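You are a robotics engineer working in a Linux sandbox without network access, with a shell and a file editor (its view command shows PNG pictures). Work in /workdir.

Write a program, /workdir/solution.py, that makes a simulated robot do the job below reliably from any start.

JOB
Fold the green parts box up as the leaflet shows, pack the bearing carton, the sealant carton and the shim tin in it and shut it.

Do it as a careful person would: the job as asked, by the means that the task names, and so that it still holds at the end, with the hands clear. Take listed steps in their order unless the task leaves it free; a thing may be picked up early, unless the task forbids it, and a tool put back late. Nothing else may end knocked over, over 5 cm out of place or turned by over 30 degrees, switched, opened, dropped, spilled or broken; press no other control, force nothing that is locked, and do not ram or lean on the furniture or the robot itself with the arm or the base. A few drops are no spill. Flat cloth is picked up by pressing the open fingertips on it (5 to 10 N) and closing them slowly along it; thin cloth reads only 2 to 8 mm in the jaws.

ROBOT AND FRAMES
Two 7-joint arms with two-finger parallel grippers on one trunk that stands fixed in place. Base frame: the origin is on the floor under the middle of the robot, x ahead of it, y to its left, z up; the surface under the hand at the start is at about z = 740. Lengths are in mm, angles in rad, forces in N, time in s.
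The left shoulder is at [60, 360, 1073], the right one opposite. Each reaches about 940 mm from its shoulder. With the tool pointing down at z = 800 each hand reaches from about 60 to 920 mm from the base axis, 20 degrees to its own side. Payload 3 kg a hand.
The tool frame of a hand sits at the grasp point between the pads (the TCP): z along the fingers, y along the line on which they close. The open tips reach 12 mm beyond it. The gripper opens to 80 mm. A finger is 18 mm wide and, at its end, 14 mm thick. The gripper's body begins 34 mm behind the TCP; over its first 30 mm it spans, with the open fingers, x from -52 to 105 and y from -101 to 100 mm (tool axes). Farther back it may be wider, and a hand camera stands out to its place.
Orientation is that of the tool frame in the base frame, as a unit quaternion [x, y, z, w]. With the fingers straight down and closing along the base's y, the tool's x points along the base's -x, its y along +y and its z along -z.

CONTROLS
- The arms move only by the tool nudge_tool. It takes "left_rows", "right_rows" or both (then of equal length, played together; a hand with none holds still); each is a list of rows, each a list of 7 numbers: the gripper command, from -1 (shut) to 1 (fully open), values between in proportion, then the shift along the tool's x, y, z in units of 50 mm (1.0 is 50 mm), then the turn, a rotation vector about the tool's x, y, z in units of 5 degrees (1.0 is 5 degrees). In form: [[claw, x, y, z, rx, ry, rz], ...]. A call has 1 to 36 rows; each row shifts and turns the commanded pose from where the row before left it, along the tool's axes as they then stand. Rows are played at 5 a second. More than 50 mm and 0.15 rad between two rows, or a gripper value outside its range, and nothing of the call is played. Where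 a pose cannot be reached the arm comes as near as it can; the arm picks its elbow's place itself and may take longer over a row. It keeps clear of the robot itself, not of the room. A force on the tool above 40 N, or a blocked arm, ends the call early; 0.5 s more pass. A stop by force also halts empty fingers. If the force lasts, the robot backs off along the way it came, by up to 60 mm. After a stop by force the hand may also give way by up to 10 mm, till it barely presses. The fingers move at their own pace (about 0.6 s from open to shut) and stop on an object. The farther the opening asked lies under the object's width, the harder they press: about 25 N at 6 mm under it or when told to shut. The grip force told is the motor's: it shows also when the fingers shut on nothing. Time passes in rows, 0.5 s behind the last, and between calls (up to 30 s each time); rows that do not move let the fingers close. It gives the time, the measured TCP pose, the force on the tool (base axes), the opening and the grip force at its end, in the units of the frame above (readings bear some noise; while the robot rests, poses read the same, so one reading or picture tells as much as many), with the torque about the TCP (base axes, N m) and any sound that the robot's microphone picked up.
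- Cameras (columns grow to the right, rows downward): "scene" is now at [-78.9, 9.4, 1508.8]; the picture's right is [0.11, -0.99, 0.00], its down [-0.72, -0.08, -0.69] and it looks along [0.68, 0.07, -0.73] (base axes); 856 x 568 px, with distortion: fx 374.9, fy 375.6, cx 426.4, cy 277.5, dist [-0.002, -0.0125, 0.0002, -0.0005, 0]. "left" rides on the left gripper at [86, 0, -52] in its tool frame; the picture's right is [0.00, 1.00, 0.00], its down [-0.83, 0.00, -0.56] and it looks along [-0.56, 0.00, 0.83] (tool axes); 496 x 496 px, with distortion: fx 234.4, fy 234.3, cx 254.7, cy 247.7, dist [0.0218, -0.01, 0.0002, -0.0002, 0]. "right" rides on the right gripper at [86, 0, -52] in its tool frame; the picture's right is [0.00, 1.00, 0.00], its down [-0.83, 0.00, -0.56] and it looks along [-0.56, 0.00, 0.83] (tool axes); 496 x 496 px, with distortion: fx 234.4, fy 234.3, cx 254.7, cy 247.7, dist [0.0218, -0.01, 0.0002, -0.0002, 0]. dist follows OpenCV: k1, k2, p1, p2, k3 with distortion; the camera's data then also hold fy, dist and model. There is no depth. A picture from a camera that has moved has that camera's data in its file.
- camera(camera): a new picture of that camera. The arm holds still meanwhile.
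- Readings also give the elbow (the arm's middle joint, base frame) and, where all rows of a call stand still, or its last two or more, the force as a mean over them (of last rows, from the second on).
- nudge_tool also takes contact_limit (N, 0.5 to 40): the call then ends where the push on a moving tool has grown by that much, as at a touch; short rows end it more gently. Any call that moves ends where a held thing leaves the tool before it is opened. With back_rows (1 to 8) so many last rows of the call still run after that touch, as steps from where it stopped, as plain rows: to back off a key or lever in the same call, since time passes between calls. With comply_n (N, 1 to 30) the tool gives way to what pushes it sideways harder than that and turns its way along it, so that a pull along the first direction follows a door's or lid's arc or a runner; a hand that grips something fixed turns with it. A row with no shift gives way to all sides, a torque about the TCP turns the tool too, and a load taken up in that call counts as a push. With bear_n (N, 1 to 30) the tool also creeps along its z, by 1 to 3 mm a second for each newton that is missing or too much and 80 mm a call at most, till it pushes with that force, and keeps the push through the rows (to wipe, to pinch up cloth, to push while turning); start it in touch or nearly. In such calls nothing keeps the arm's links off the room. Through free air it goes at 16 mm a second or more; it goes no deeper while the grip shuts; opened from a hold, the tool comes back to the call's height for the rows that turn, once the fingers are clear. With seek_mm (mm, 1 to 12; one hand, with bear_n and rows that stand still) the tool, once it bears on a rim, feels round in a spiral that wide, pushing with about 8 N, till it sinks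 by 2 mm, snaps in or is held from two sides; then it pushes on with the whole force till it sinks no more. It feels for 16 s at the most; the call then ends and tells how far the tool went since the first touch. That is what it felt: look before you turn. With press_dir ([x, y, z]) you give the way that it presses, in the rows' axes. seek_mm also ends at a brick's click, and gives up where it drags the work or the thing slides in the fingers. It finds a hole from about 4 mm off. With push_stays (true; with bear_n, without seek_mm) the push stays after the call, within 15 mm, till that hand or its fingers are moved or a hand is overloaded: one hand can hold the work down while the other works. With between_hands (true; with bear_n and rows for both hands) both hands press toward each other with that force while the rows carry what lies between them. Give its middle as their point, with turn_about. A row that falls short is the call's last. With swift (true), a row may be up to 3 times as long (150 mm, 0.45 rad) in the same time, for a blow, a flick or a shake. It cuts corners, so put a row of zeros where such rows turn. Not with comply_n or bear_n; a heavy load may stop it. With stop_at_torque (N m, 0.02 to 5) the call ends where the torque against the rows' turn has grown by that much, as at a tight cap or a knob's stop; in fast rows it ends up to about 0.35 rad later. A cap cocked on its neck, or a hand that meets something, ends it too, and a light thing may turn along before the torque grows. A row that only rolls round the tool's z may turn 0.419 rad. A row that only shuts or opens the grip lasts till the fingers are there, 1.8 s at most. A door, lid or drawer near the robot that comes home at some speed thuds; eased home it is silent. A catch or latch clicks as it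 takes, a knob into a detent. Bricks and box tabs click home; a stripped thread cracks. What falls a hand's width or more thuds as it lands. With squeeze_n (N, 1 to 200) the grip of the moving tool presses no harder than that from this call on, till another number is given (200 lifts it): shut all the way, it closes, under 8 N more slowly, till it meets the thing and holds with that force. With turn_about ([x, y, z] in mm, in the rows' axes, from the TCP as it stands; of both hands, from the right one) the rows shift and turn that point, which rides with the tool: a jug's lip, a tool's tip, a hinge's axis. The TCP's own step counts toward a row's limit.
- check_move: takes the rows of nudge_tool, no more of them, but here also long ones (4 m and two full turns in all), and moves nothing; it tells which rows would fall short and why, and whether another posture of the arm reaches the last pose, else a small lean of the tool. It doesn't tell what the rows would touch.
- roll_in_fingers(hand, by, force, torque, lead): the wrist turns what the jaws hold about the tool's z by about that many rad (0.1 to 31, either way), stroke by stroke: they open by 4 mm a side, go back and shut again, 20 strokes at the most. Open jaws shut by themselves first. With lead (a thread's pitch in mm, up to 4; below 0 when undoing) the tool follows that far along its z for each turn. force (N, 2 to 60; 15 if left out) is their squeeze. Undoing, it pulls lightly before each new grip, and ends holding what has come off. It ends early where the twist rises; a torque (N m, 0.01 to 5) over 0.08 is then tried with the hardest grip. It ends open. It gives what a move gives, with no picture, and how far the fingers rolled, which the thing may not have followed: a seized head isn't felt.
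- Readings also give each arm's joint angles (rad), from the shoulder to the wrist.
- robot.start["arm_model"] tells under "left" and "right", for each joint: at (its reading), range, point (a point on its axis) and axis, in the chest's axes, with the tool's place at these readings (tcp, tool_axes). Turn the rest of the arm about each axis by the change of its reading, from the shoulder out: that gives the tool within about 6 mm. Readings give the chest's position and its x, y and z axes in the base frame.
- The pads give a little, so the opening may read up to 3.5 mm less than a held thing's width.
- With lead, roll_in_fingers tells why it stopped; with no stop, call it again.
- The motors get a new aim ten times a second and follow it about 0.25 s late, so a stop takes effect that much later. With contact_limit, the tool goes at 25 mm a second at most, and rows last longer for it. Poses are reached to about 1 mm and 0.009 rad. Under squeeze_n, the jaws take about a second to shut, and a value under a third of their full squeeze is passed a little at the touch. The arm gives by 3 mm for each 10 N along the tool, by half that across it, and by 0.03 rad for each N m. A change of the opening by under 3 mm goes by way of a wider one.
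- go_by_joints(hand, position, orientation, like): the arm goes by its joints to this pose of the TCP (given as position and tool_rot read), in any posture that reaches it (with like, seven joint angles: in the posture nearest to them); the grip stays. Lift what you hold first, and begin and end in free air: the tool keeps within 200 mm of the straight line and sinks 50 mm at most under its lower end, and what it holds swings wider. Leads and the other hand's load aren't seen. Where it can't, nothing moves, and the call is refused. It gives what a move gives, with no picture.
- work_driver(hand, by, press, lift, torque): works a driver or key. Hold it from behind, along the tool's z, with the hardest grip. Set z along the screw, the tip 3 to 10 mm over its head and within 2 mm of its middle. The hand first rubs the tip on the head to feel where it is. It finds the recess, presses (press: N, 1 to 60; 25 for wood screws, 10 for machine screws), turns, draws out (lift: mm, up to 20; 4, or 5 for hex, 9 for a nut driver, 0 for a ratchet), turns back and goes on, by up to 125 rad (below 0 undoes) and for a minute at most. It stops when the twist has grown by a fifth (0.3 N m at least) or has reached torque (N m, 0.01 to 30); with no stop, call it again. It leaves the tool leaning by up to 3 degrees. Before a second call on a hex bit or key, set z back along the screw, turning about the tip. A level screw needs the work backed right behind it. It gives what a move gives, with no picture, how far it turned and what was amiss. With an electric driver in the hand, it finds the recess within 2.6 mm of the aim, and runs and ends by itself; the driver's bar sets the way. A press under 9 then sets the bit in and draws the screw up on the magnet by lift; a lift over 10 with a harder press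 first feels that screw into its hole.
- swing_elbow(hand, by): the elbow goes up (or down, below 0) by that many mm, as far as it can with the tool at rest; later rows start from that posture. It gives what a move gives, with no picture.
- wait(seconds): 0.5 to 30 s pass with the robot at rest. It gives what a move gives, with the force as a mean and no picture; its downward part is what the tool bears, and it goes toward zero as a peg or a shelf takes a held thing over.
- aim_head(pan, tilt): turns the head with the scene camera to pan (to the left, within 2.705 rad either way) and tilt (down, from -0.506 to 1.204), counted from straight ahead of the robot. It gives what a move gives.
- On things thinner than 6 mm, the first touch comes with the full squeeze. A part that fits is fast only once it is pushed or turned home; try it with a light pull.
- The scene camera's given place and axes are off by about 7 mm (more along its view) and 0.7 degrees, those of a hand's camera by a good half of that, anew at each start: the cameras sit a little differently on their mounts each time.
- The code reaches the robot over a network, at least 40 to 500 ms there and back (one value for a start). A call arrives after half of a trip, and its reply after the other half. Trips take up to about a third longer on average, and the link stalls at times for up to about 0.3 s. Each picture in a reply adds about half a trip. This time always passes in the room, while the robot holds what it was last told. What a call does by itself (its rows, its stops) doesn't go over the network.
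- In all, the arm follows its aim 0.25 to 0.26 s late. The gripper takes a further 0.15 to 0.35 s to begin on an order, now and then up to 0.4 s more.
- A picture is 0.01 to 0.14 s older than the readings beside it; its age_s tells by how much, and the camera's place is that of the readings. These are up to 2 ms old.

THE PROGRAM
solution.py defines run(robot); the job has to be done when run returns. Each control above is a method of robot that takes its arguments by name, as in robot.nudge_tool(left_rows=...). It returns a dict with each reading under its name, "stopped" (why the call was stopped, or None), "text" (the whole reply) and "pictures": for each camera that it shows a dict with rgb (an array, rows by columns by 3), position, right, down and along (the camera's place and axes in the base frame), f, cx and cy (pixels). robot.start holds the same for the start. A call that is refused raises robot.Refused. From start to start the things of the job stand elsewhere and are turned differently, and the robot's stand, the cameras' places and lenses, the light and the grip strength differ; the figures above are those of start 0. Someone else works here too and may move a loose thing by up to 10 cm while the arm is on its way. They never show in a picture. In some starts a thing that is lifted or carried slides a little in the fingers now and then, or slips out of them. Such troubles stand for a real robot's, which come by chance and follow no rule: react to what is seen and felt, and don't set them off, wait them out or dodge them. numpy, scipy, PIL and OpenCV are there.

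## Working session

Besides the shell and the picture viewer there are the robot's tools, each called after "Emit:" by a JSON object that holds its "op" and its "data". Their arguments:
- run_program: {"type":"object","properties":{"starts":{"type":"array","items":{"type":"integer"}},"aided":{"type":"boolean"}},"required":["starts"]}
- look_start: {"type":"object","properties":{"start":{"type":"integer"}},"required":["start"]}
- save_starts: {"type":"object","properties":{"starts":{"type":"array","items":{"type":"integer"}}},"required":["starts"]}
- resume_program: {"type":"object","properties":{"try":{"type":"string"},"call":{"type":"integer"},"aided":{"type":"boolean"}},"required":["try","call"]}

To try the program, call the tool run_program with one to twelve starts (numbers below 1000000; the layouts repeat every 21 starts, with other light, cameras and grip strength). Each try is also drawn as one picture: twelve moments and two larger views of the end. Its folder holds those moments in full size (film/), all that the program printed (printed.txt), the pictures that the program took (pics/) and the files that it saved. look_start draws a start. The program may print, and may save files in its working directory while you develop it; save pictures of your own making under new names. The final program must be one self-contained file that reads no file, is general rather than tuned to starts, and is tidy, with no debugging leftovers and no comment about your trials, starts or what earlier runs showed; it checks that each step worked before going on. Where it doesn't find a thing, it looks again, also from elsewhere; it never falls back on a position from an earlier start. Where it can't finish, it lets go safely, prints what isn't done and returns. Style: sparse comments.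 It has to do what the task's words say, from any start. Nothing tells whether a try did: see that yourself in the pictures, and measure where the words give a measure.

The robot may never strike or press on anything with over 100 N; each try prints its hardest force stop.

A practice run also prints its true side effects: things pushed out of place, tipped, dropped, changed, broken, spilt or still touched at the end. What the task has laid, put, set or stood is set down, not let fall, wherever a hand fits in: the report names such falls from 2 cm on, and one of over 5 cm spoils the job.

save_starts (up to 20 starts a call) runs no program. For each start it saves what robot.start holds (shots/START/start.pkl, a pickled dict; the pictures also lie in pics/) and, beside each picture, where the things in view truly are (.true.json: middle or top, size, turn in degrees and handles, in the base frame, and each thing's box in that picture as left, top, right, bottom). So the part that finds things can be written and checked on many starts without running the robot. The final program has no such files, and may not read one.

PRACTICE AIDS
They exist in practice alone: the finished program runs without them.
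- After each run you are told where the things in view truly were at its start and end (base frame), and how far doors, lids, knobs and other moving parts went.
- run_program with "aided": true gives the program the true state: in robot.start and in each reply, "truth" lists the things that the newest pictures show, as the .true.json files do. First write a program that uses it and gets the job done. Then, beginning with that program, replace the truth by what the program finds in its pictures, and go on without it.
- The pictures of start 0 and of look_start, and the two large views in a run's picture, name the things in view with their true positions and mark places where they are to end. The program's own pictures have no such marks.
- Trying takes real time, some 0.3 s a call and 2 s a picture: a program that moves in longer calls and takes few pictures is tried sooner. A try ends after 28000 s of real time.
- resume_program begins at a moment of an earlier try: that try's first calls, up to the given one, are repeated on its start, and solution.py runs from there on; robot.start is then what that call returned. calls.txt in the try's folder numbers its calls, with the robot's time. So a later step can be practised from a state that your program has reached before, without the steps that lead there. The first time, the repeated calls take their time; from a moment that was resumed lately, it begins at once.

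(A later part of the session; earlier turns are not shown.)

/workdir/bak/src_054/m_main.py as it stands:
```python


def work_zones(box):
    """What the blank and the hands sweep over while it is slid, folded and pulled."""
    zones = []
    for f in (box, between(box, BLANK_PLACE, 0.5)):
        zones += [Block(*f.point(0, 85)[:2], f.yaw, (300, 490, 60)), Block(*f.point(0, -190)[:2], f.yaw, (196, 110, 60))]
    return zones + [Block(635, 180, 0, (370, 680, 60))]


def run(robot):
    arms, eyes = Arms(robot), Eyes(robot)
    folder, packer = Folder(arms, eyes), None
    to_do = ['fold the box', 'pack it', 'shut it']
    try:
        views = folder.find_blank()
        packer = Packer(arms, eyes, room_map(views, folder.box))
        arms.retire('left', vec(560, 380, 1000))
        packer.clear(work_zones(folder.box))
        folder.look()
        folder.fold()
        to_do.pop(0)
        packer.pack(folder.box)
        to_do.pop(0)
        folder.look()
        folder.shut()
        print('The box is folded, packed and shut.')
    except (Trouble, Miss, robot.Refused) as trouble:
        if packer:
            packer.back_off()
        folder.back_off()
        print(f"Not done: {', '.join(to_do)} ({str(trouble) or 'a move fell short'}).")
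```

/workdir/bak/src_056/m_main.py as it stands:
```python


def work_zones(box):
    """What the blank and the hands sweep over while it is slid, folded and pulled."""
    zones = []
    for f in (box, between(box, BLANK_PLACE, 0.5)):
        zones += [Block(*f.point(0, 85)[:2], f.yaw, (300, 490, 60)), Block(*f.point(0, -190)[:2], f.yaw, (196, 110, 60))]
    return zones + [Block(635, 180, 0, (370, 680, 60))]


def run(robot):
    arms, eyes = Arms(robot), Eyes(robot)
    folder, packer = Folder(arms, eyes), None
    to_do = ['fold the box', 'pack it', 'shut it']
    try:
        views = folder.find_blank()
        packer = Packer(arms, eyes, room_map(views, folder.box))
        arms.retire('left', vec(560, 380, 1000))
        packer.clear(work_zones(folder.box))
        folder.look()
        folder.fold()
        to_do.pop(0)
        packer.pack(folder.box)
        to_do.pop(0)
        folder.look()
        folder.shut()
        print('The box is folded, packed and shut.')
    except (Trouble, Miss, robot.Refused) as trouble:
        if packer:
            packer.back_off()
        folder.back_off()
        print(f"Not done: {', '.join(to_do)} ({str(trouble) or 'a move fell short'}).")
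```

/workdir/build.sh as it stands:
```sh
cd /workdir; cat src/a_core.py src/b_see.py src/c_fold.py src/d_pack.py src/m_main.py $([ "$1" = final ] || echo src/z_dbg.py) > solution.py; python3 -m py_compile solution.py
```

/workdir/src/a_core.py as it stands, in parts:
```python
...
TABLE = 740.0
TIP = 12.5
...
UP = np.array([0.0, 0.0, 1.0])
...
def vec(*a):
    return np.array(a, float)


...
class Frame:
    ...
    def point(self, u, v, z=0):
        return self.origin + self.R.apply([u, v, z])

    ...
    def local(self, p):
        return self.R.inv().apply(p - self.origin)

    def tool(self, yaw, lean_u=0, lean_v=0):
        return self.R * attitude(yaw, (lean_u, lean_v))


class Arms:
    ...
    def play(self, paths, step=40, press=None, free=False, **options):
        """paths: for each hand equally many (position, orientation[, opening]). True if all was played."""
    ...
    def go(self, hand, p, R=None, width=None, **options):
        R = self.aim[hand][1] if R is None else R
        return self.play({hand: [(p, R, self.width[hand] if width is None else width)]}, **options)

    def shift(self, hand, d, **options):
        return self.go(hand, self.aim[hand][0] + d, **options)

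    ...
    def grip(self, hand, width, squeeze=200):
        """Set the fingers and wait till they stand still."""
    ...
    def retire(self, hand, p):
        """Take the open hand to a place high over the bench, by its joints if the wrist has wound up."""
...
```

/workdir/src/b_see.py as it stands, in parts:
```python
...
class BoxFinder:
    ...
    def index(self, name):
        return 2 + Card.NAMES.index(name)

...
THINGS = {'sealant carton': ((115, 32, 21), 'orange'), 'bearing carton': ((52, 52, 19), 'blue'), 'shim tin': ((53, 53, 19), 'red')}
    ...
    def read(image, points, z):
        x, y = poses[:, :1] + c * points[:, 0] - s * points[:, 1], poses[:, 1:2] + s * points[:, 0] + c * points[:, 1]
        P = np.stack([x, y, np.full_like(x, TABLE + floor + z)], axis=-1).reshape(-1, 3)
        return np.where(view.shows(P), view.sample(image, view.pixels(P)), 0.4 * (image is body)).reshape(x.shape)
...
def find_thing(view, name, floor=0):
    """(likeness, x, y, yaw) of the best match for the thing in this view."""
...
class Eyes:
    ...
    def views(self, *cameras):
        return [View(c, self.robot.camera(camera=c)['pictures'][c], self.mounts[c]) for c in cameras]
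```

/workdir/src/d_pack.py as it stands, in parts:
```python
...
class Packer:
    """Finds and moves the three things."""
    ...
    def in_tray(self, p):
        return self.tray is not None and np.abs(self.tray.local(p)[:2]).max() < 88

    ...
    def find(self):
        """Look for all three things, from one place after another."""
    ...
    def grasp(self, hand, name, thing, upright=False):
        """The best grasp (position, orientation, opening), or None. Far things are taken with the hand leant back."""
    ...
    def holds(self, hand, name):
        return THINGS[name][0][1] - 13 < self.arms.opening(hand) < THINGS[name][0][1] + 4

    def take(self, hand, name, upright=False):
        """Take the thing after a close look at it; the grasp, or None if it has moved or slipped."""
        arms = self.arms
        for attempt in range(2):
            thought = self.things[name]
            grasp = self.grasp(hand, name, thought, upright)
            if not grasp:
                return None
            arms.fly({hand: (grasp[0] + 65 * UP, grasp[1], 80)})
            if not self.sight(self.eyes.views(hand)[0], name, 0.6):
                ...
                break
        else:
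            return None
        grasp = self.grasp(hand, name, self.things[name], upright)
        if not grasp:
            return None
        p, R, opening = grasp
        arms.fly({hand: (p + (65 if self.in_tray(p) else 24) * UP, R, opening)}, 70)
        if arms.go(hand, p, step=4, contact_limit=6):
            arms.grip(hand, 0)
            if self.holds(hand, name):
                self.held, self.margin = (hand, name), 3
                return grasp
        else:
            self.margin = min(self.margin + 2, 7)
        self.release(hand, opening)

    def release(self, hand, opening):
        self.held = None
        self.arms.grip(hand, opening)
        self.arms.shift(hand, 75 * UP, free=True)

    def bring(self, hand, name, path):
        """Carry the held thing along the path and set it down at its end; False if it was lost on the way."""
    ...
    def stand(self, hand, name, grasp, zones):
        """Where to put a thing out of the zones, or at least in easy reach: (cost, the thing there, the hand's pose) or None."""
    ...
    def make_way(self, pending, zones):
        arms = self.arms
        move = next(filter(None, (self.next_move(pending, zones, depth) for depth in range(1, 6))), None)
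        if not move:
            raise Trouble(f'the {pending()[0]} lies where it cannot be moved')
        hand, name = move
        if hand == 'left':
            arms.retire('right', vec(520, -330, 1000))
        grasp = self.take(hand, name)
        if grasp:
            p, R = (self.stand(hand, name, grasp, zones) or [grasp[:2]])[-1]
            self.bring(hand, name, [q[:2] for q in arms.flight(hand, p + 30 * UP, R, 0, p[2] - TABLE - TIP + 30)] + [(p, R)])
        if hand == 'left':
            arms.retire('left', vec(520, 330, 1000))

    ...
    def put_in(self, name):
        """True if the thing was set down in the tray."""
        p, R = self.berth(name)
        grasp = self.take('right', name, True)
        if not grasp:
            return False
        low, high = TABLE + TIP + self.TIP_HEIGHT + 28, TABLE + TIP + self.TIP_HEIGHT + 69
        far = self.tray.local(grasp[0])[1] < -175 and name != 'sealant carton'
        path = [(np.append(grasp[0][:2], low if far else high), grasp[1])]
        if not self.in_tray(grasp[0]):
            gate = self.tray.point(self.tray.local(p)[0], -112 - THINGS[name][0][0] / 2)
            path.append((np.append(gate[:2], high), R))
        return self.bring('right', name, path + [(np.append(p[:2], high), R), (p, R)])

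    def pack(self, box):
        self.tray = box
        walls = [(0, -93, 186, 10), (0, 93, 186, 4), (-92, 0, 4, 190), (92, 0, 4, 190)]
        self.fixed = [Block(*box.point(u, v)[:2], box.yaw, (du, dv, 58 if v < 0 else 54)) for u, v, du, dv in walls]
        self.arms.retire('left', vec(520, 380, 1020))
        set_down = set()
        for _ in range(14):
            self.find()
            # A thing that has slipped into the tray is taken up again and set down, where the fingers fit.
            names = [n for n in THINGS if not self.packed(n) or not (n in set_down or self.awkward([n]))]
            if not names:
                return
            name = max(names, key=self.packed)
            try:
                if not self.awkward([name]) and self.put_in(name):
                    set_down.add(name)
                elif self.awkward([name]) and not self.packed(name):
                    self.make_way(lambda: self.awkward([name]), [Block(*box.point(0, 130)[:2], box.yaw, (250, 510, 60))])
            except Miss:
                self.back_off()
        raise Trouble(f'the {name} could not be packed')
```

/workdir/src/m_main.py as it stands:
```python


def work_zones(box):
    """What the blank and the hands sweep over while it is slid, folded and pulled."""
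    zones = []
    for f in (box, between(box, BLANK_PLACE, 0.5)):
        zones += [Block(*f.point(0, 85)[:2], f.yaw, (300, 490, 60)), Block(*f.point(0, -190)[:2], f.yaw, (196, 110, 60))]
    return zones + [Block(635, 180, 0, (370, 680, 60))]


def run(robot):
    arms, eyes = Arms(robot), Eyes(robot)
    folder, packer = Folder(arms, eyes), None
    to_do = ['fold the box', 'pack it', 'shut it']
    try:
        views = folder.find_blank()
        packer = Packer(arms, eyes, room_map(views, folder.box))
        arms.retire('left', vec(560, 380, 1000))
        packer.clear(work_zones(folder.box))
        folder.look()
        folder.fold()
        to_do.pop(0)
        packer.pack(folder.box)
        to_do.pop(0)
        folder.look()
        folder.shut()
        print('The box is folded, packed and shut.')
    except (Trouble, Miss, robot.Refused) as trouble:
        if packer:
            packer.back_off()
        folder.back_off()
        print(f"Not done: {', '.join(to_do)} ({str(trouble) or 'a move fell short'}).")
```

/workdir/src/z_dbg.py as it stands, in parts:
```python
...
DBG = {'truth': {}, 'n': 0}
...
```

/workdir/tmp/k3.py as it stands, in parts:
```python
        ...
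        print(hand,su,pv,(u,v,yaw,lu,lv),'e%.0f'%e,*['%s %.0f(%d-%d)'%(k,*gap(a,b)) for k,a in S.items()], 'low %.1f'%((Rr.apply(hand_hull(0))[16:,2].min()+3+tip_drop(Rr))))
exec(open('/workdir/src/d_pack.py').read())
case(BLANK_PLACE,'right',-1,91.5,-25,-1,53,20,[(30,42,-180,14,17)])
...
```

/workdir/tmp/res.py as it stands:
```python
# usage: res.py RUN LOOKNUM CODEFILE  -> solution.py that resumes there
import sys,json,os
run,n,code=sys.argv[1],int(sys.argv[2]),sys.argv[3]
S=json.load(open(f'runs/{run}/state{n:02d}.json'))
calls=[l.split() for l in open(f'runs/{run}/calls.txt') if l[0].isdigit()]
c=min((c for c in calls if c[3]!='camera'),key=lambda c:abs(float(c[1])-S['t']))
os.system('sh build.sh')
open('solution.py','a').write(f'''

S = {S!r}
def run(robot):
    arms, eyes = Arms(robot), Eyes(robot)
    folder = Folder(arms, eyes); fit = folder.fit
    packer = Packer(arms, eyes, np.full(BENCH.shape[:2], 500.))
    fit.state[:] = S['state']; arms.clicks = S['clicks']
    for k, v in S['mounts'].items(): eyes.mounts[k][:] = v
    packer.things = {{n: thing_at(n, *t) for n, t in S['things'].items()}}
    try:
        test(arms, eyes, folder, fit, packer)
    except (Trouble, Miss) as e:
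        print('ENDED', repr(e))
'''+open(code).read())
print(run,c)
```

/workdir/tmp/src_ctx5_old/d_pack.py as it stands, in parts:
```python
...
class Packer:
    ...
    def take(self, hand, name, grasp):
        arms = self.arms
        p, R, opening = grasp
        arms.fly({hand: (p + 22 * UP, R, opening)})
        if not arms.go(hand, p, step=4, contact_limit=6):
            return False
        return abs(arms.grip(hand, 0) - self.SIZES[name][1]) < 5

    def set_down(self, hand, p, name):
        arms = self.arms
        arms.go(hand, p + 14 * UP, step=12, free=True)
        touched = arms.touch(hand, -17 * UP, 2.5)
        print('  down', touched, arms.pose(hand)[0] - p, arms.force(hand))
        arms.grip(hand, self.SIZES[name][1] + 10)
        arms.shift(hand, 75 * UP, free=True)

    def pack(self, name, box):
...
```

View /workdir/tmp/m.png

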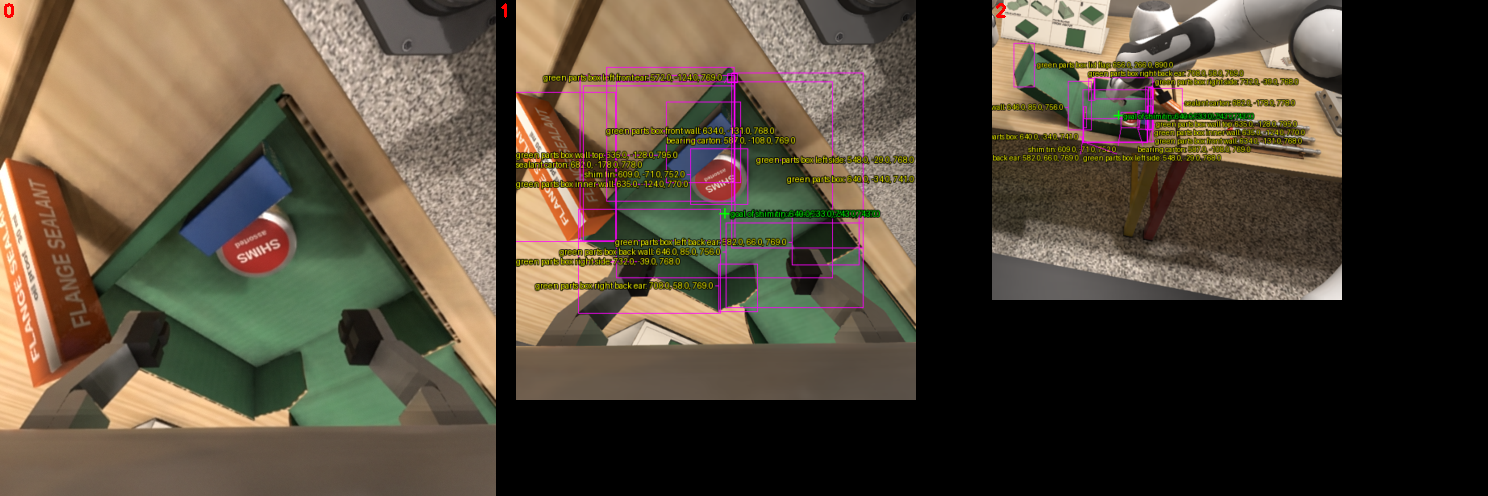

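```bash
cd /workdir && python3 - <<'EOF'
p='src/d_pack.py'; s=open(p).read()
old=s[s.index("        if arms.go(hand, p, step=4, contact_limit=6):"):s.index("    def release(self")]
new='''        if not arms.go(hand, p, step=4, contact_limit=6):
            # A thing that leans on the tray stops the palm early, but may lie between the pads all the same.
            self.margin = min(self.margin + 2, 7)
            arms.shift(hand, 1.5 * UP)
        if arms.aim[hand][0][2] < p[2] + 30:
            arms.grip(hand, 0)
            if self.holds(hand, name):
                self.held, self.margin = (hand, name), 3
                return np.append(p[:2], arms.aim[hand][0][2]), R
        self.release(hand, opening)

'''
s=s.replace(old,new)
s=s.replace('''"""Take the thing after a close look at it; the grasp, or None if it has moved or slipped."""''','''"""Take the thing after a close look at it; the hand's pose, or None if it has moved or slipped."""''')
s=s.replace("p, R = (self.stand(hand, name, grasp, zones) or [grasp[:2]])[-1]","p, R = (self.stand(hand, name, grasp, zones) or [grasp])[-1]")
old=s[s.index("        low, high = TABLE + TIP + self.TIP_HEIGHT + 28"):s.index("    def pack(self")]
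new='''        level = grasp[0][2] - self.things[name].floor
        far = self.tray.local(grasp[0])[1] < -175 and name != 'sealant carton'
        path = [(grasp[0], 28 if far else 69, grasp[1]), (p, 69, R), (p, 3, R)]
        if not self.in_tray(grasp[0]):
            path.insert(1, (self.tray.point(self.tray.local(p)[0], -112 - THINGS[name][0][0] / 2), 69, R))
        return self.bring('right', name, [(np.append(q[:2], level + height), Q) for q, height, Q in path])

'''
s=s.replace(old,new)
open(p,'w').write(s)
EOF
cat > tmp/e7.py <<'EOF'
import builtins
def print(*a, **k): builtins.print(*a, **k)
def test(arms, eyes, folder, fit, packer):
    box = folder.box; packer.tray = box
    arms.retire('left', vec(520, 380, 1020))
    for name, u, v in DROPS:
        packer.find(); packer.fixed = []
        g = packer.take('right', name, True)
        high = TABLE + TIP + 8 + 69; R = box.tool(90)
        arms.play({'right': [(np.append(g[0][:2], high), g[1]), (np.append(box.point(u, v)[:2], high), R)]}, step=20, free=True)
        arms.grip('right', 75); packer.held = None
        arms.retire('right', vec(640, -140, 1000)); DBG['truth'] = {}
        view, = eyes.views('right')
        T = DBG['truth'].get(name, {}); r = find_thing(view, name)
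        print('DROP', name[:4], '%.2f' % r[0], box.local(vec(*r[1:3], 740))[:2], '%.0f' % r[3], 'true', T and (box.local(vec(*T['centre'])), T.get('yaw'), T.get('tilt')))
        old = Packer.put_in
        Packer.put_in = lambda self, n: old(self, n) if n == name else True
        packer.pack(box)
        Packer.put_in = old
DROPS = [('sealant carton', 40, -115), ('sealant carton', 40, -65), ('sealant carton', 40, -140)]
EOF
python3 tmp/res.py 049_start18 3 tmp/e7.py
```

```text
049_start18 ['478', '1244.6', 's', 'nudge_tool']
```

Emit:
{"op": "resume_program", "data": {"try": "049_start18", "call": 478, "aided": true}}

```text
start 18: the program ran to its end; ended at 1839 s after 230 calls; force stops 0; side effects: sealant carton was let fall 3 cm into its place; picture: runs/059_start18/film.png
truly, at the start (base frame, mm): green parts box middle [662.0, 396.0, 741.0], turned -1.0 degrees; bearing carton middle [882.0, -38.0, 749.0], turned 172.0 degrees; green parts box inside top [662.0, 397.0, 743.0], turned -1.0 degrees; sealant carton middle [604.0, -45.0, 750.0], turned -19.0 degrees; shim tin middle [777.0, 24.0, 749.0], turned -44.0 degrees; green parts box left front ear middle [543.0, 275.0, 741.0], turned to -0.0 degrees (shut 90.0, open 0.0); green parts box left side middle [544.0, 397.0, 741.0], turned to 0.0 degrees (shut 90.0, open 0.0); green parts box front wall middle [661.0, 272.0, 741.0], turned to -0.0 degrees (shut 90.0, open 0.0); green parts box wall top middle [660.0, 243.0, 741.0], turned to -0.0 degrees (shut 90.0, open 0.0); green parts box left back ear middle [546.0, 520.0, 741.0], turned to 0.0 degrees (shut 90.0, open 0.0); green parts box inner wall middle [660.0, 213.0, 741.0], turned to -0.0 degrees (shut 90.0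, open 0.0); green parts box back wall middle [664.0, 519.0, 741.0], turned to -0.0 degrees (shut 90.0, open 0.0); green parts box right front ear middle [779.0, 271.0, 741.0], turned to -0.0 degrees (shut 90.0, open 0.0); green parts box right side middle [781.0, 394.0, 741.0], turned to 0.0 degrees (shut 90.0, open 0.0)
truly, at the end (base frame, mm): green parts box middle [641.0, -35.0, 741.0], turned -3.0 degrees; bearing carton middle [613.0, -6.0, 752.0], turned -94.0 degrees; green parts box inside top [641.0, -33.0, 743.0], turned -3.0 degrees; sealant carton middle [672.0, -163.0, 785.0], turned -93.0 degrees; shim tin middle [609.0, -72.0, 752.0], turned -17.0 degrees; green parts box wall top middle [636.0, -129.0, 795.0], turned to 78.4 degrees (shut 90.0, open 0.0); green parts box front wall middle [636.0, -132.0, 768.0], turned to 89.6 degrees (shut 90.0, open 0.0); green parts box inner wall middle [636.0, -125.0, 770.0], turned to 100.7 degrees (shut 90.0, open 0.0); green parts box right side middle [733.0, -40.0, 768.0], turned to 88.5 degrees (shut 90.0, open 0.0); green parts box left side middle [549.0, -31.0, 768.0], turned to 89.3 degrees (shut 90.0, open 0.0); green parts box lid flap middle [656.0, 264.0, 891.0], turned to 43.9 degrees (shut 90.0, open 0.0); green parts box right back ear middle [709.0, 58.0, 769.0], turned to 83.7 degrees (shut 90.0, open 0.0); green parts box left back ear middle [583.0, 64.0, 768.0], turned to 84.5 degrees (shut 90.0, open 0.0); green parts box back wall middle [647.0, 84.0, 756.0], turned to 32.8 degrees (shut 90.0, open 0.0); green parts box left lid wing middle [564.0, 179.0, 840.0], turned to 87.2 degrees (shut 90.0, open 0.0); selector rail middle [664.0, -475.0, 759.0], turned -90.0 degrees
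truly, parts that move: green parts box left front ear turns from 90 (shut) to 0 (open) degrees: -0 at the start, -0 to 89.6 on the way, 89.6 at the end; green parts box left side turns from 90 (shut) to 0 (open) degrees: 0 at the start, 0 to 89.3 on the way, 89.3 at the end; green parts box front wall turns from 90 (shut) to 0 (open) degrees: -0 at the start, -0 to 89.6 on the way, 89.6 at the end; green parts box wall top turns from 90 (shut) to 0 (open) degrees: -0 at the start, -0 to 78.4 on the way, 78.4 at the end; green parts box left back ear turns from 90 (shut) to 0 (open) degrees: 0 at the start, 0 to 84.5 on the way, 84.5 at the end; green parts box inner wall turns from 90 (shut) to 0 (open) degrees: -0 at the start, -0 to 100.7 on the way, 100.7 at the end; green parts box back wall turns from 90 (shut) to 0 (open) degrees: -0 at the start, -0 to 32.8 on the way, 32.8 at the end; green parts box right front ear turns from 90 (shut) to 0 (open) degrees: -0 at the start, -0 to 89.9 on the way, 89.9 at the end
63.0, 785.0]
  off sealant carton [ 9.3  9.8 -9.1]
  off sealant carton [ 30.4 146.2  -7.4]
t1619 take seal right None 80.1
  unseen sealant carton 0.71 [672.0, -163.0, 785.0]
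  unseen sealant carton 0.66 [672.0, -163.0, 785.0]
  unseen sealant carton 0.61 [672.0, -163.0, 785.0]
  unseen sealant carton 0.66 [672.0, -163.0, 785.0]
  unseen sealant carton 0.59 [672.0, -163.0, 785.0]
  off sealant carton [ 21.9   0.4 -24.7]
  off sealant carton [ 59.1 171.5 -11.4]
  unseen sealant carton 0.00 [672.0, -163.0, 785.0]
  unseen sealant carton 0.49 [672.0, -163.0, 785.0]
t1664 take seal right None 80.1
  unseen sealant carton 0.71 [672.0, -163.0, 785.0]
  unseen sealant carton 0.66 [672.0, -163.0, 785.0]
  unseen sealant carton 0.58 [672.0, -163.0, 785.0]
  unseen sealant carton 0.67 [672.0, -163.0, 785.0]
  unseen sealant carton 0.58 [672.0, -163.0, 785.0]
  off sealant carton [ 21.6   0.9 -24.6]
  off sealant carton [ 60.4 178.4 -11.7]
  unseen sealant carton 0.00 [672.0, -163.0, 785.0]
  unseen sealant carton 0.47 [672.0, -163.0, 785.0]
t1706 take seal right None 80.1
  off sealant carton [ 21.8   0.4 -24.9]
  off sealant carton [ 59.  169.2 -11.9]
  unseen sealant carton 0.00 [672.0, -163.0, 785.0]
  unseen sealant carton 0.48 [672.0, -163.0, 785.0]
t1726 take seal right None 80.1
  unseen sealant carton 0.69 [672.0, -163.0, 785.0]
  unseen sealant carton 0.66 [672.0, -163.0, 785.0]
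  unseen sealant carton 0.57 [672.0, -163.0, 785.0]
  unseen sealant carton 0.67 [672.0, -163.0, 785.0]
  unseen sealant carton 0.60 [672.0, -163.0, 785.0]
  off sealant carton [ 21.5   0.6 -24. ]
  off sealant carton [ 56.5 177.6 -11. ]
  unseen sealant carton 0.00 [672.0, -163.0, 785.0]
  unseen sealant carton 0.42 [672.0, -163.0, 785.0]
t1771 take seal right None 80.1
  unseen sealant carton 0.71 [672.0, -163.0, 785.0]
  unseen sealant carton 0.66 [672.0, -163.0, 785.0]
  unseen sealant carton 0.60 [672.0, -163.0, 785.0]
  unseen sealant carton 0.67 [672.0, -163.0, 785.0]
  unseen sealant carton 0.60 [672.0, -163.0, 785.0]
  off sealant carton [ 21.9   1.  -24.4]
  unseen sealant carton 0.59 [672.0, -163.0, 785.0]
  off sealant carton [ 9.4  9.5 -8.9]
  off sealant carton [ 29.9 145.   -6.5]
t1816 take seal right None 80.1
  off sealant carton [ 22.1   0.5 -24.5]
  unseen sealant carton 0.59 [672.0, -163.0, 785.0]
  off sealant carton [ 9.6  9.9 -9.1]
  off sealant carton [ 29.3 143.1  -6.7]
t1838 take seal right None 80.1
ENDED Trouble('the sealant carton could not be packed')
```

```bash
cd /workdir
python3 tmp/mock.py 2 9 | paste - - ; sh build.sh
```

```text
2 The box is folded, packed and shut.	    280 833 5s ['ra0', 'ra0', 'ra0', 'ri0'] []
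9 The box is folded, packed and shut.	    310 894 5s ['ra10', 'ra0', 'ri0', 'ra0', 'ra0', 'ri0'] []
```

Emit:
{"op": "run_program", "data": {"starts": [42,43,44,45,46,47,48,49,50,51,52,53], "aided": true}}

```text
start 42: the program ran to its end; ended at 1004 s after 400 calls; force stops 0; side effects: none; picture: runs/060_start42/film.png
truly, at the start (base frame, mm): green parts box middle [683.0, 203.0, 741.0], turned -16.0 degrees; bearing carton middle [581.0, -30.0, 749.0], turned 120.0 degrees; green parts box inside top [684.0, 205.0, 743.0], turned -16.0 degrees; sealant carton middle [765.0, -95.0, 750.0], turned -109.0 degrees; shim tin middle [614.0, -155.0, 749.0], turned 31.0 degrees; green parts box left side middle [570.0, 235.0, 741.0], turned to 0.0 degrees (shut 90.0, open 0.0); green parts box left front ear middle [536.0, 118.0, 741.0], turned to -0.0 degrees (shut 90.0, open 0.0); green parts box inner wall middle [633.0, 28.0, 741.0], turned to -0.0 degrees (shut 90.0, open 0.0); selector rail middle [620.0, -525.0, 759.0], turned -90.0 degrees; selector rail middle [576.0, -525.0, 759.0], turned -90.0 degrees; green parts box wall top middle [641.0, 56.0, 741.0], turned to -0.0 degrees (shut 90.0, open 0.0); selector rail middle [664.0, -525.0, 759.0], turned -90.0 degrees; green parts box left back ear middle [603.0, 353.0, 741.0], turned to 0.0 degrees (shut 90.0, open 0.0); green parts box front wall middle [649.0, 85.0, 741.0], turned to -0.0 degrees (shut 90.0, open 0.0); green parts box right front ear middle [763.0, 53.0, 741.0], turned to -0.0 degrees (shut 90.0, open 0.0); green parts box back wall middle [717.0, 322.0, 741.0], turned to -0.0 degrees (shut 90.0, open 0.0)
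truly, at the end (base frame, mm): green parts box middle [649.0, -35.0, 741.0], turned 0.0 degrees; green parts box wall top middle [650.0, -128.0, 795.0], turned to 84.1 degrees (shut 90.0, open 0.0); green parts box left lid wing middle [561.0, -32.0, 774.0], turned to 87.9 degrees (shut 90.0, open 0.0); green parts box left side middle [557.0, -35.0, 768.0], turned to 89.3 degrees (shut 90.0, open 0.0); green parts box left back ear middle [586.0, 58.0, 768.0], turned to 89.5 degrees (shut 90.0, open 0.0); green parts box lid flap middle [650.0, -120.0, 773.0], turned to 87.5 degrees (shut 90.0, open 0.0); green parts box inner wall middle [650.0, -124.0, 769.0], turned to 95.0 degrees (shut 90.0, open 0.0); green parts box front wall middle [650.0, -131.0, 768.0], turned to 89.5 degrees (shut 90.0, open 0.0); green parts box lid middle [649.0, -27.0, 795.0], turned to 92.2 degrees (shut 90.0, open 0.0); green parts box back wall middle [649.0, 63.0, 768.0], turned to 87.6 degrees (shut 90.0, open 0.0); green parts box right side middle [741.0, -34.0, 768.0], turned to 89.3 degrees (shut 90.0, open 0.0)
truly, parts that move: green parts box left side turns from 90 (shut) to 0 (open) degrees: 0 at the start, 0 to 146.9 on the way, 89.3 at the end; green parts box left front ear turns from 90 (shut) to 0 (open) degrees: -0 at the start, -27.9 to 143.9 on the way, 89.6 at the end; green parts box inner wall turns from 90 (shut) to 0 (open) degrees: -0 at the start, -0.3 to 122.9 on the way, 95 at the end; green parts box wall top turns from 90 (shut) to 0 (open) degrees: -0 at the start, -0.5 to 89.2 on the way, 84.1 at the end; green parts box left back ear turns from 90 (shut) to 0 (open) degrees: 0 at the start, -27.9 to 140.9 on the way, 89.5 at the end; green parts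 box front wall turns from 90 (shut) to 0 (open) degrees: -0 at the start, -0.1 to 91.2 on the way, 89.5 at the end; green parts box right front ear turns from 90 (shut) to 0 (open) degrees: -0 at the start, -29.2 to 143 on the way, 89.6 at the end; green parts box back wall turns from 90 (shut) to 0 (open) degrees: -0 at the start, -1.5 to 90.5 on the way, 87.6 at the end
The box is folded, packed and shut.

start 43: the program ran to its end; ended at 930 s after 381 calls; force stops 0; side effects: none; picture: runs/060_start43/film.png
truly, at the start (base frame, mm): green parts box middle [653.0, 104.0, 741.0], turned -15.0 degrees; bearing carton middle [791.0, -126.0, 749.0], turned -171.0 degrees; green parts box inside top [653.0, 105.0, 743.0], turned -15.0 degrees; sealant carton middle [621.0, -254.0, 750.0], turned -156.0 degrees; shim tin middle [682.0, -146.0, 749.0], turned -31.0 degrees; green parts box left side middle [539.0, 135.0, 741.0], turned to 0.0 degrees (shut 90.0, open 0.0); green parts box left back ear middle [571.0, 253.0, 741.0], turned to 0.0 degrees (shut 90.0, open 0.0); green parts box back wall middle [685.0, 222.0, 741.0], turned to -0.0 degrees (shut 90.0, open 0.0); green parts box left front ear middle [506.0, 17.0, 741.0], turned to -0.0 degrees (shut 90.0, open 0.0); green parts box left lid wing middle [613.0, 368.0, 741.0], turned to 0.0 degrees (shut 90.0, open 0.0); green parts box front wall middle [620.0, -15.0, 741.0], turned to -0.0 degrees (shut 90.0, open 0.0); green parts box lid middle [716.0, 336.0, 741.0], turned to 0.0 degrees (shut 90.0, open 0.0); green parts box right side middle [767.0, 72.0, 741.0], turned to 0.0 degrees (shut 90.0, open 0.0); green parts box right back ear middle [799.0, 191.0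, 741.0], turned to 0.0 degrees (shut 90.0, open 0.0); green parts box wall top middle [612.0, -44.0, 741.0], turned to -0.0 degrees (shut 90.0, open 0.0); green parts box inner wall middle [604.0, -72.0, 741.0], turned to -0.0 degrees (shut 90.0, open 0.0)
truly, at the end (base frame, mm): green parts box wall top middle [635.0, -127.0, 795.0], turned to 85.4 degrees (shut 90.0, open 0.0); green parts box left lid wing middle [552.0, -26.0, 772.0], turned to 88.0 degrees (shut 90.0, open 0.0); green parts box left side middle [548.0, -29.0, 768.0], turned to 89.4 degrees (shut 90.0, open 0.0); green parts box left back ear middle [582.0, 62.0, 768.0], turned to 89.5 degrees (shut 90.0, open 0.0); green parts box lid flap middle [636.0, -119.0, 770.0], turned to 86.8 degrees (shut 90.0, open 0.0); green parts box inner wall middle [636.0, -124.0, 769.0], turned to 93.8 degrees (shut 90.0, open 0.0); green parts box front wall middle [635.0, -131.0, 768.0], turned to 89.5 degrees (shut 90.0, open 0.0); green parts box lid middle [640.0, -27.0, 793.0], turned to 93.0 degrees (shut 90.0, open 0.0); green parts box back wall middle [645.0, 64.0, 768.0], turned to 87.6 degrees (shut 90.0, open 0.0); green parts box right side middle [732.0, -38.0, 768.0], turned to 89.4 degrees (shut 90.0, open 0.0)
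truly, parts that move: green parts box left side turns from 90 (shut) to 0 (open) degrees: 0 at the start, 0 to 147.1 on the way, 89.4 at the end; green parts box left back ear turns from 90 (shut) to 0 (open) degrees: 0 at the start, -28.5 to 143.9 on the way, 89.5 at the end; green parts box back wall turns from 90 (shut) to 0 (open) degrees: -0 at the start, -1.7 to 90.5 on the way, 87.6 at the end; green parts box left front ear turns from 90 (shut) to 0 (open) degrees: -0 at the start, -28.6 to 144.6 on the way, 89.6 at the end; green parts box left lid wing turns from 90 (shut) to 0 (open) degrees: 0 at the start, 0 to 148 on the way, 88 at the end; green parts box front wall turns from 90 (shut) to 0 (open) degrees: -0 at the start, -0 to 91.1 on the way, 89.5 at the end; green parts box lid turns from 90 (shut) to 0 (open) degrees: 0 at the start, -0.6 to 93 on the way, 93 at the end; green parts box right side turns from 90 (shut) to 0 (open) degrees: 0 at the start, 0 to 147.2 on the way, 89.4 at the end
The box is folded, packed and shut.

start 44: the program ran to its end; ended at 967 s after 366 calls; force stops 0; side effects: none; picture: runs/060_start44/film.png
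truly, at the start (base frame, mm): green parts box middle [682.0, 163.0, 741.0], turned 4.0 degrees; bearing carton middle [619.0, -213.0, 749.0], turned -179.0 degrees; green parts box inside top [682.0, 165.0, 743.0], turned 4.0 degrees; sealant carton middle [574.0, -72.0, 750.0], turned 82.0 degrees; shim tin middle [826.0, -283.0, 749.0], turned -15.0 degrees; green parts box left side middle [564.0, 154.0, 741.0], turned to 0.0 degrees (shut 90.0, open 0.0); green parts box left back ear middle [555.0, 277.0, 741.0], turned to 0.0 degrees (shut 90.0, open 0.0); green parts box back wall middle [673.0, 286.0, 741.0], turned to -0.0 degrees (shut 90.0, open 0.0); green parts box left front ear middle [573.0, 32.0, 741.0], turned to -0.0 degrees (shut 90.0, open 0.0); green parts box left lid wing middle [556.0, 399.0, 741.0], turned to 0.0 degrees (shut 90.0, open 0.0); green parts box front wall middle [691.0, 40.0, 741.0], turned to -0.0 degrees (shut 90.0, open 0.0); green parts box lid middle [664.0, 404.0, 741.0], turned to 0.0 degrees (shut 90.0, open 0.0); green parts box wall top middle [693.0, 10.0, 741.0], turned to -0.0 degrees (shut 90.0, open 0.0); green parts box right side middle [800.0, 172.0, 741.0], turned to 0.0 degrees (shut 90.0, open 0.0); green parts box right back ear middle [791.0, 294.0, 741.0], turned to 0.0 degrees (shut 90.0, open 0.0); green parts box inner wall middle [696.0, -19.0, 741.0], turned to -0.0 degrees (shut 90.0, open 0.0)
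truly, at the end (base frame, mm): green parts box wall top middle [652.0, -130.0, 795.0], turned to 84.5 degrees (shut 90.0, open 0.0); green parts box left lid wing middle [563.0, -34.0, 772.0], turned to 88.5 degrees (shut 90.0, open 0.0); green parts box left side middle [559.0, -37.0, 768.0], turned to 89.6 degrees (shut 90.0, open 0.0); green parts box left back ear middle [587.0, 56.0, 768.0], turned to 89.5 degrees (shut 90.0, open 0.0); green parts box lid flap middle [652.0, -121.0, 770.0], turned to 86.7 degrees (shut 90.0, open 0.0); green parts box inner wall middle [652.0, -126.0, 769.0], turned to 94.7 degrees (shut 90.0, open 0.0); green parts box front wall middle [652.0, -133.0, 768.0], turned to 89.5 degrees (shut 90.0, open 0.0); green parts box lid middle [650.0, -29.0, 793.0], turned to 93.1 degrees (shut 90.0, open 0.0); green parts box back wall middle [649.0, 61.0, 768.0], turned to 87.6 degrees (shut 90.0, open 0.0); green parts box right side middle [742.0, -35.0, 768.0], turned to 89.4 degrees (shut 90.0, open 0.0)
truly, parts that move: green parts box left side turns from 90 (shut) to 0 (open) degrees: 0 at the start, 0 to 147 on the way, 89.6 at the end; green parts box left back ear turns from 90 (shut) to 0 (open) degrees: 0 at the start, -28.1 to 145.4 on the way, 89.5 at the end; green parts box back wall turns from 90 (shut) to 0 (open) degrees: -0 at the start, -1.8 to 90.5 on the way, 87.6 at the end; green parts box left front ear turns from 90 (shut) to 0 (open) degrees: -0 at the start, -28.2 to 144.7 on the way, 89.6 at the end; green parts box left lid wing turns from 90 (shut) to 0 (open) degrees: 0 at the start, 0 to 150.4 on the way, 88.5 at the end; green parts box front wall turns from 90 (shut) to 0 (open) degrees: -0 at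 the start, -0 to 91 on the way, 89.5 at the end; green parts box lid turns from 90 (shut) to 0 (open) degrees: 0 at the start, -0.7 to 93.1 on the way, 93.1 at the end; green parts box wall top turns from 90 (shut) to 0 (open) degrees: -0 at the start, -0.4 to 88.9 on the way, 84.5 at the end
The box is folded, packed and shut.

start 45: the program ran to its end; ended at 1005 s after 403 calls; force stops 0; side effects: none; picture: runs/060_start45/film.png
truly, at the start (base frame, mm): green parts box middle [713.0, 41.0, 741.0], turned -1.0 degrees; bearing carton middle [582.0, -162.0, 749.0], turned 28.0 degrees; green parts box inside top [713.0, 43.0, 743.0], turned -1.0 degrees; sealant carton middle [629.0, -271.0, 750.0], turned 36.0 degrees; shim tin middle [930.0, -207.0, 749.0], turned -5.0 degrees; green parts box back wall middle [715.0, 164.0, 741.0], turned to -0.0 degrees (shut 90.0, open 0.0); green parts box left back ear middle [597.0, 165.0, 741.0], turned to 0.0 degrees (shut 90.0, open 0.0); green parts box lid middle [716.0, 282.0, 741.0], turned to 0.0 degrees (shut 90.0, open 0.0); green parts box left lid wing middle [608.0, 287.0, 741.0], turned to 0.0 degrees (shut 90.0, open 0.0); green parts box right back ear middle [833.0, 162.0, 741.0], turned to 0.0 degrees (shut 90.0, open 0.0); green parts box left side middle [595.0, 42.0, 741.0], turned to 0.0 degrees (shut 90.0, open 0.0); green parts box right lid wing middle [824.0, 285.0, 741.0], turned to 0.0 degrees (shut 90.0, open 0.0); green parts box lid flap middle [717.0, 396.0, 741.0], turned to 0.0 degrees (shut 90.0, open 0.0); green parts box right side middle [831.0, 40.0, 741.0], turned to 0.0 degrees (shut 90.0, open 0.0); green parts box left front ear middle [594.0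, -80.0, 741.0], turned to -0.0 degrees (shut 90.0, open 0.0); green parts box inner wall middle [711.0, -142.0, 741.0], turned to -0.0 degrees (shut 90.0, open 0.0)
truly, at the end (base frame, mm): green parts box wall top middle [634.0, -131.0, 795.0], turned to 84.9 degrees (shut 90.0, open 0.0); green parts box left lid wing middle [552.0, -29.0, 773.0], turned to 88.0 degrees (shut 90.0, open 0.0); green parts box left side middle [548.0, -32.0, 768.0], turned to 89.3 degrees (shut 90.0, open 0.0); green parts box left back ear middle [582.0, 59.0, 768.0], turned to 89.5 degrees (shut 90.0, open 0.0); green parts box lid flap middle [635.0, -123.0, 772.0], turned to 87.1 degrees (shut 90.0, open 0.0); green parts box inner wall middle [634.0, -127.0, 769.0], turned to 94.3 degrees (shut 90.0, open 0.0); green parts box front wall middle [634.0, -134.0, 768.0], turned to 89.5 degrees (shut 90.0, open 0.0); green parts box lid middle [640.0, -30.0, 794.0], turned to 92.6 degrees (shut 90.0, open 0.0); green parts box back wall middle [645.0, 60.0, 768.0], turned to 87.6 degrees (shut 90.0, open 0.0); green parts box right side middle [731.0, -42.0, 768.0], turned to 89.3 degrees (shut 90.0, open 0.0)
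truly, parts that move: green parts box back wall turns from 90 (shut) to 0 (open) degrees: -0 at the start, -1.2 to 90.5 on the way, 87.6 at the end; green parts box left back ear turns from 90 (shut) to 0 (open) degrees: 0 at the start, -30.5 to 143.3 on the way, 89.5 at the end; green parts box lid turns from 90 (shut) to 0 (open) degrees: 0 at the start, -0.3 to 92.6 on the way, 92.6 at the end; green parts box left lid wing turns from 90 (shut) to 0 (open) degrees: 0 at the start, 0 to 148.2 on the way, 88 at the end; green parts box right back ear turns from 90 (shut) to 0 (open) degrees: 0 at the start, -28 to 143.4 on the way, 89.6 at the end; green parts box left side turns from 90 (shut) to 0 (open) degrees: 0 at the start, 0 to 147.5 on the way, 89.3 at the end; green parts box right lid wing turns from 90 (shut) to 0 (open) degrees: 0 at the start, 0 to 152.6 on the way, 89.4 at the end; green parts box lid flap turns from 90 (shut) to 0 (open) degrees: 0 at the start, 0 to 112.7 on the way, 87.1 at the end
The box is folded, packed and shut.

start 46: the program ran to its end; ended at 1003 s after 434 calls; force stops 0; side effects: none; picture: runs/060_start46/film.png
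truly, at the start (base frame, mm): green parts box middle [718.0, 161.0, 741.0], turned -8.0 degrees; bearing carton middle [707.0, -130.0, 749.0], turned 48.0 degrees; green parts box inside top [718.0, 162.0, 743.0], turned -8.0 degrees; sealant carton middle [818.0, -137.0, 750.0], turned 145.0 degrees; shim tin middle [815.0, -269.0, 749.0], turned 160.0 degrees; green parts box left back ear middle [617.0, 298.0, 741.0], turned to 0.0 degrees (shut 90.0, open 0.0); green parts box left side middle [600.0, 176.0, 741.0], turned to 0.0 degrees (shut 90.0, open 0.0); green parts box back wall middle [734.0, 283.0, 741.0], turned to -0.0 degrees (shut 90.0, open 0.0); green parts box left lid wing middle [643.0, 417.0, 741.0], turned to 0.0 degrees (shut 90.0, open 0.0); green parts box left front ear middle [584.0, 55.0, 741.0], turned to -0.0 degrees (shut 90.0, open 0.0); green parts box lid middle [749.0, 400.0, 741.0], turned to 0.0 degrees (shut 90.0, open 0.0); selector rail middle [626.0, -575.0, 759.0], turned -90.0 degrees; selector rail middle [670.0, -575.0, 759.0], turned -90.0 degrees; green parts box front wall middle [701.0, 38.0, 741.0], turned to -0.0 degrees (shut 90.0, open 0.0); green parts box right back ear middle [851.0, 266.0, 741.0], turned to 0.0 degrees (shut 90.0, open 0.0); selector rail middle [714.0, -575.0, 759.0], turned -90.0 degrees
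truly, at the end (base frame, mm): green parts box wall top middle [650.0, -128.0, 795.0], turned to 84.0 degrees (shut 90.0, open 0.0); green parts box left lid wing middle [562.0, -32.0, 773.0], turned to 88.0 degrees (shut 90.0, open 0.0); green parts box left side middle [558.0, -35.0, 768.0], turned to 89.3 degrees (shut 90.0, open 0.0); green parts box lid flap middle [650.0, -120.0, 772.0], turned to 87.2 degrees (shut 90.0, open 0.0); green parts box left back ear middle [586.0, 58.0, 768.0], turned to 89.6 degrees (shut 90.0, open 0.0); green parts box inner wall middle [650.0, -125.0, 769.0], turned to 95.2 degrees (shut 90.0, open 0.0); green parts box front wall middle [650.0, -132.0, 768.0], turned to 89.5 degrees (shut 90.0, open 0.0); green parts box lid middle [649.0, -28.0, 794.0], turned to 92.5 degrees (shut 90.0, open 0.0); green parts box back wall middle [649.0, 63.0, 768.0], turned to 87.6 degrees (shut 90.0, open 0.0); green parts box right side middle [741.0, -34.0, 768.0], turned to 89.3 degrees (shut 90.0, open 0.0)
truly, parts that move: green parts box left back ear turns from 90 (shut) to 0 (open) degrees: 0 at the start, -32.3 to 143.5 on the way, 89.6 at the end; green parts box left side turns from 90 (shut) to 0 (open) degrees: 0 at the start, 0 to 147.8 on the way, 89.3 at the end; green parts box back wall turns from 90 (shut) to 0 (open) degrees: -0 at the start, -1.3 to 90.5 on the way, 87.6 at the end; green parts box left lid wing turns from 90 (shut) to 0 (open) degrees: 0 at the start, 0 to 149.3 on the way, 88 at the end; green parts box left front ear turns from 90 (shut) to 0 (open) degrees: -0 at the start, -30.4 to 145.2 on the way, 89.6 at the end; green parts box lid turns from 90 (shut) to 0 (open) degrees: 0 at the start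, -0.3 to 92.5 on the way, 92.5 at the end; green parts box front wall turns from 90 (shut) to 0 (open) degrees: -0 at the start, -0 to 91.3 on the way, 89.5 at the end; green parts box right back ear turns from 90 (shut) to 0 (open) degrees: 0 at the start, -27.6 to 143.6 on the way, 89.9 at the end
The box is folded, packed and shut.

start 47: the program ran to its end; ended at 1076 s after 398 calls; force stops 0; side effects: none; picture: runs/060_start47/film.png
truly, at the start (base frame, mm): green parts box middle [704.0, 273.0, 741.0], turned 19.0 degrees; bearing carton middle [578.0, 50.0, 749.0], turned -155.0 degrees; green parts box inside top [704.0, 274.0, 743.0], turned 19.0 degrees; sealant carton middle [726.0, -88.0, 750.0], turned 59.0 degrees; shim tin middle [903.0, -90.0, 749.0], turned -134.0 degrees; green parts box left side middle [593.0, 234.0, 741.0], turned to 0.0 degrees (shut 90.0, open 0.0); green parts box left back ear middle [552.0, 350.0, 741.0], turned to 0.0 degrees (shut 90.0, open 0.0); green parts box back wall middle [664.0, 389.0, 741.0], turned to -0.0 degrees (shut 90.0, open 0.0); green parts box left front ear middle [633.0, 118.0, 741.0], turned to -0.0 degrees (shut 90.0, open 0.0); green parts box left lid wing middle [522.0, 468.0, 741.0], turned to 0.0 degrees (shut 90.0, open 0.0); green parts box lid middle [625.0, 500.0, 741.0], turned to 0.0 degrees (shut 90.0, open 0.0); green parts box front wall middle [745.0, 156.0, 741.0], turned to -0.0 degrees (shut 90.0, open 0.0); green parts box right side middle [816.0, 311.0, 741.0], turned to 0.0 degrees (shut 90.0, open 0.0); green parts box wall top middle [755.0, 128.0, 741.0], turned to -0.0 degrees (shut 90.0, open 0.0); green parts box right back ear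 middle [775.0, 427.0, 741.0], turned to 0.0 degrees (shut 90.0, open 0.0); green parts box inner wall middle [764.0, 100.0, 741.0], turned to -0.0 degrees (shut 90.0, open 0.0)
truly, at the end (base frame, mm): green parts box wall top middle [651.0, -128.0, 795.0], turned to 84.7 degrees (shut 90.0, open 0.0); green parts box left lid wing middle [563.0, -31.0, 774.0], turned to 87.9 degrees (shut 90.0, open 0.0); green parts box left side middle [559.0, -35.0, 768.0], turned to 89.3 degrees (shut 90.0, open 0.0); green parts box left back ear middle [589.0, 59.0, 768.0], turned to 89.5 degrees (shut 90.0, open 0.0); green parts box lid flap middle [651.0, -120.0, 772.0], turned to 87.3 degrees (shut 90.0, open 0.0); green parts box inner wall middle [651.0, -125.0, 769.0], turned to 94.5 degrees (shut 90.0, open 0.0); green parts box front wall middle [651.0, -132.0, 768.0], turned to 89.5 degrees (shut 90.0, open 0.0); green parts box lid middle [651.0, -28.0, 794.0], turned to 92.4 degrees (shut 90.0, open 0.0); green parts box back wall middle [651.0, 63.0, 768.0], turned to 87.6 degrees (shut 90.0, open 0.0); green parts box right lid wing middle [739.0, -32.0, 774.0], turned to 87.9 degrees (shut 90.0, open 0.0); green parts box right side middle [743.0, -35.0, 768.0], turned to 89.3 degrees (shut 90.0, open 0.0)
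truly, parts that move: green parts box left side turns from 90 (shut) to 0 (open) degrees: 0 at the start, 0 to 146.7 on the way, 89.3 at the end; green parts box left back ear turns from 90 (shut) to 0 (open) degrees: 0 at the start, -27.9 to 142.3 on the way, 89.5 at the end; green parts box back wall turns from 90 (shut) to 0 (open) degrees: -0 at the start, -1.3 to 90.5 on the way, 87.6 at the end; green parts box left front ear turns from 90 (shut) to 0 (open) degrees: -0 at the start, -27.9 to 144 on the way, 89.6 at the end; green parts box left lid wing turns from 90 (shut) to 0 (open) degrees: 0 at the start, 0 to 148.4 on the way, 87.9 at the end; green parts box lid turns from 90 (shut) to 0 (open) degrees: 0 at the start, -0.7 to 92.4 on the way, 92.4 at the end; green parts box front wall turns from 90 (shut) to 0 (open) degrees: -0 at the start, -0.2 to 91.1 on the way, 89.5 at the end; green parts box right side turns from 90 (shut) to 0 (open) degrees: 0 at the start, 0 to 147 on the way, 89.3 at the end
The box is folded, packed and shut.

start 48: the program ran to its end; ended at 1004 s after 401 calls; force stops 0; side effects: none; picture: runs/060_start48/film.png
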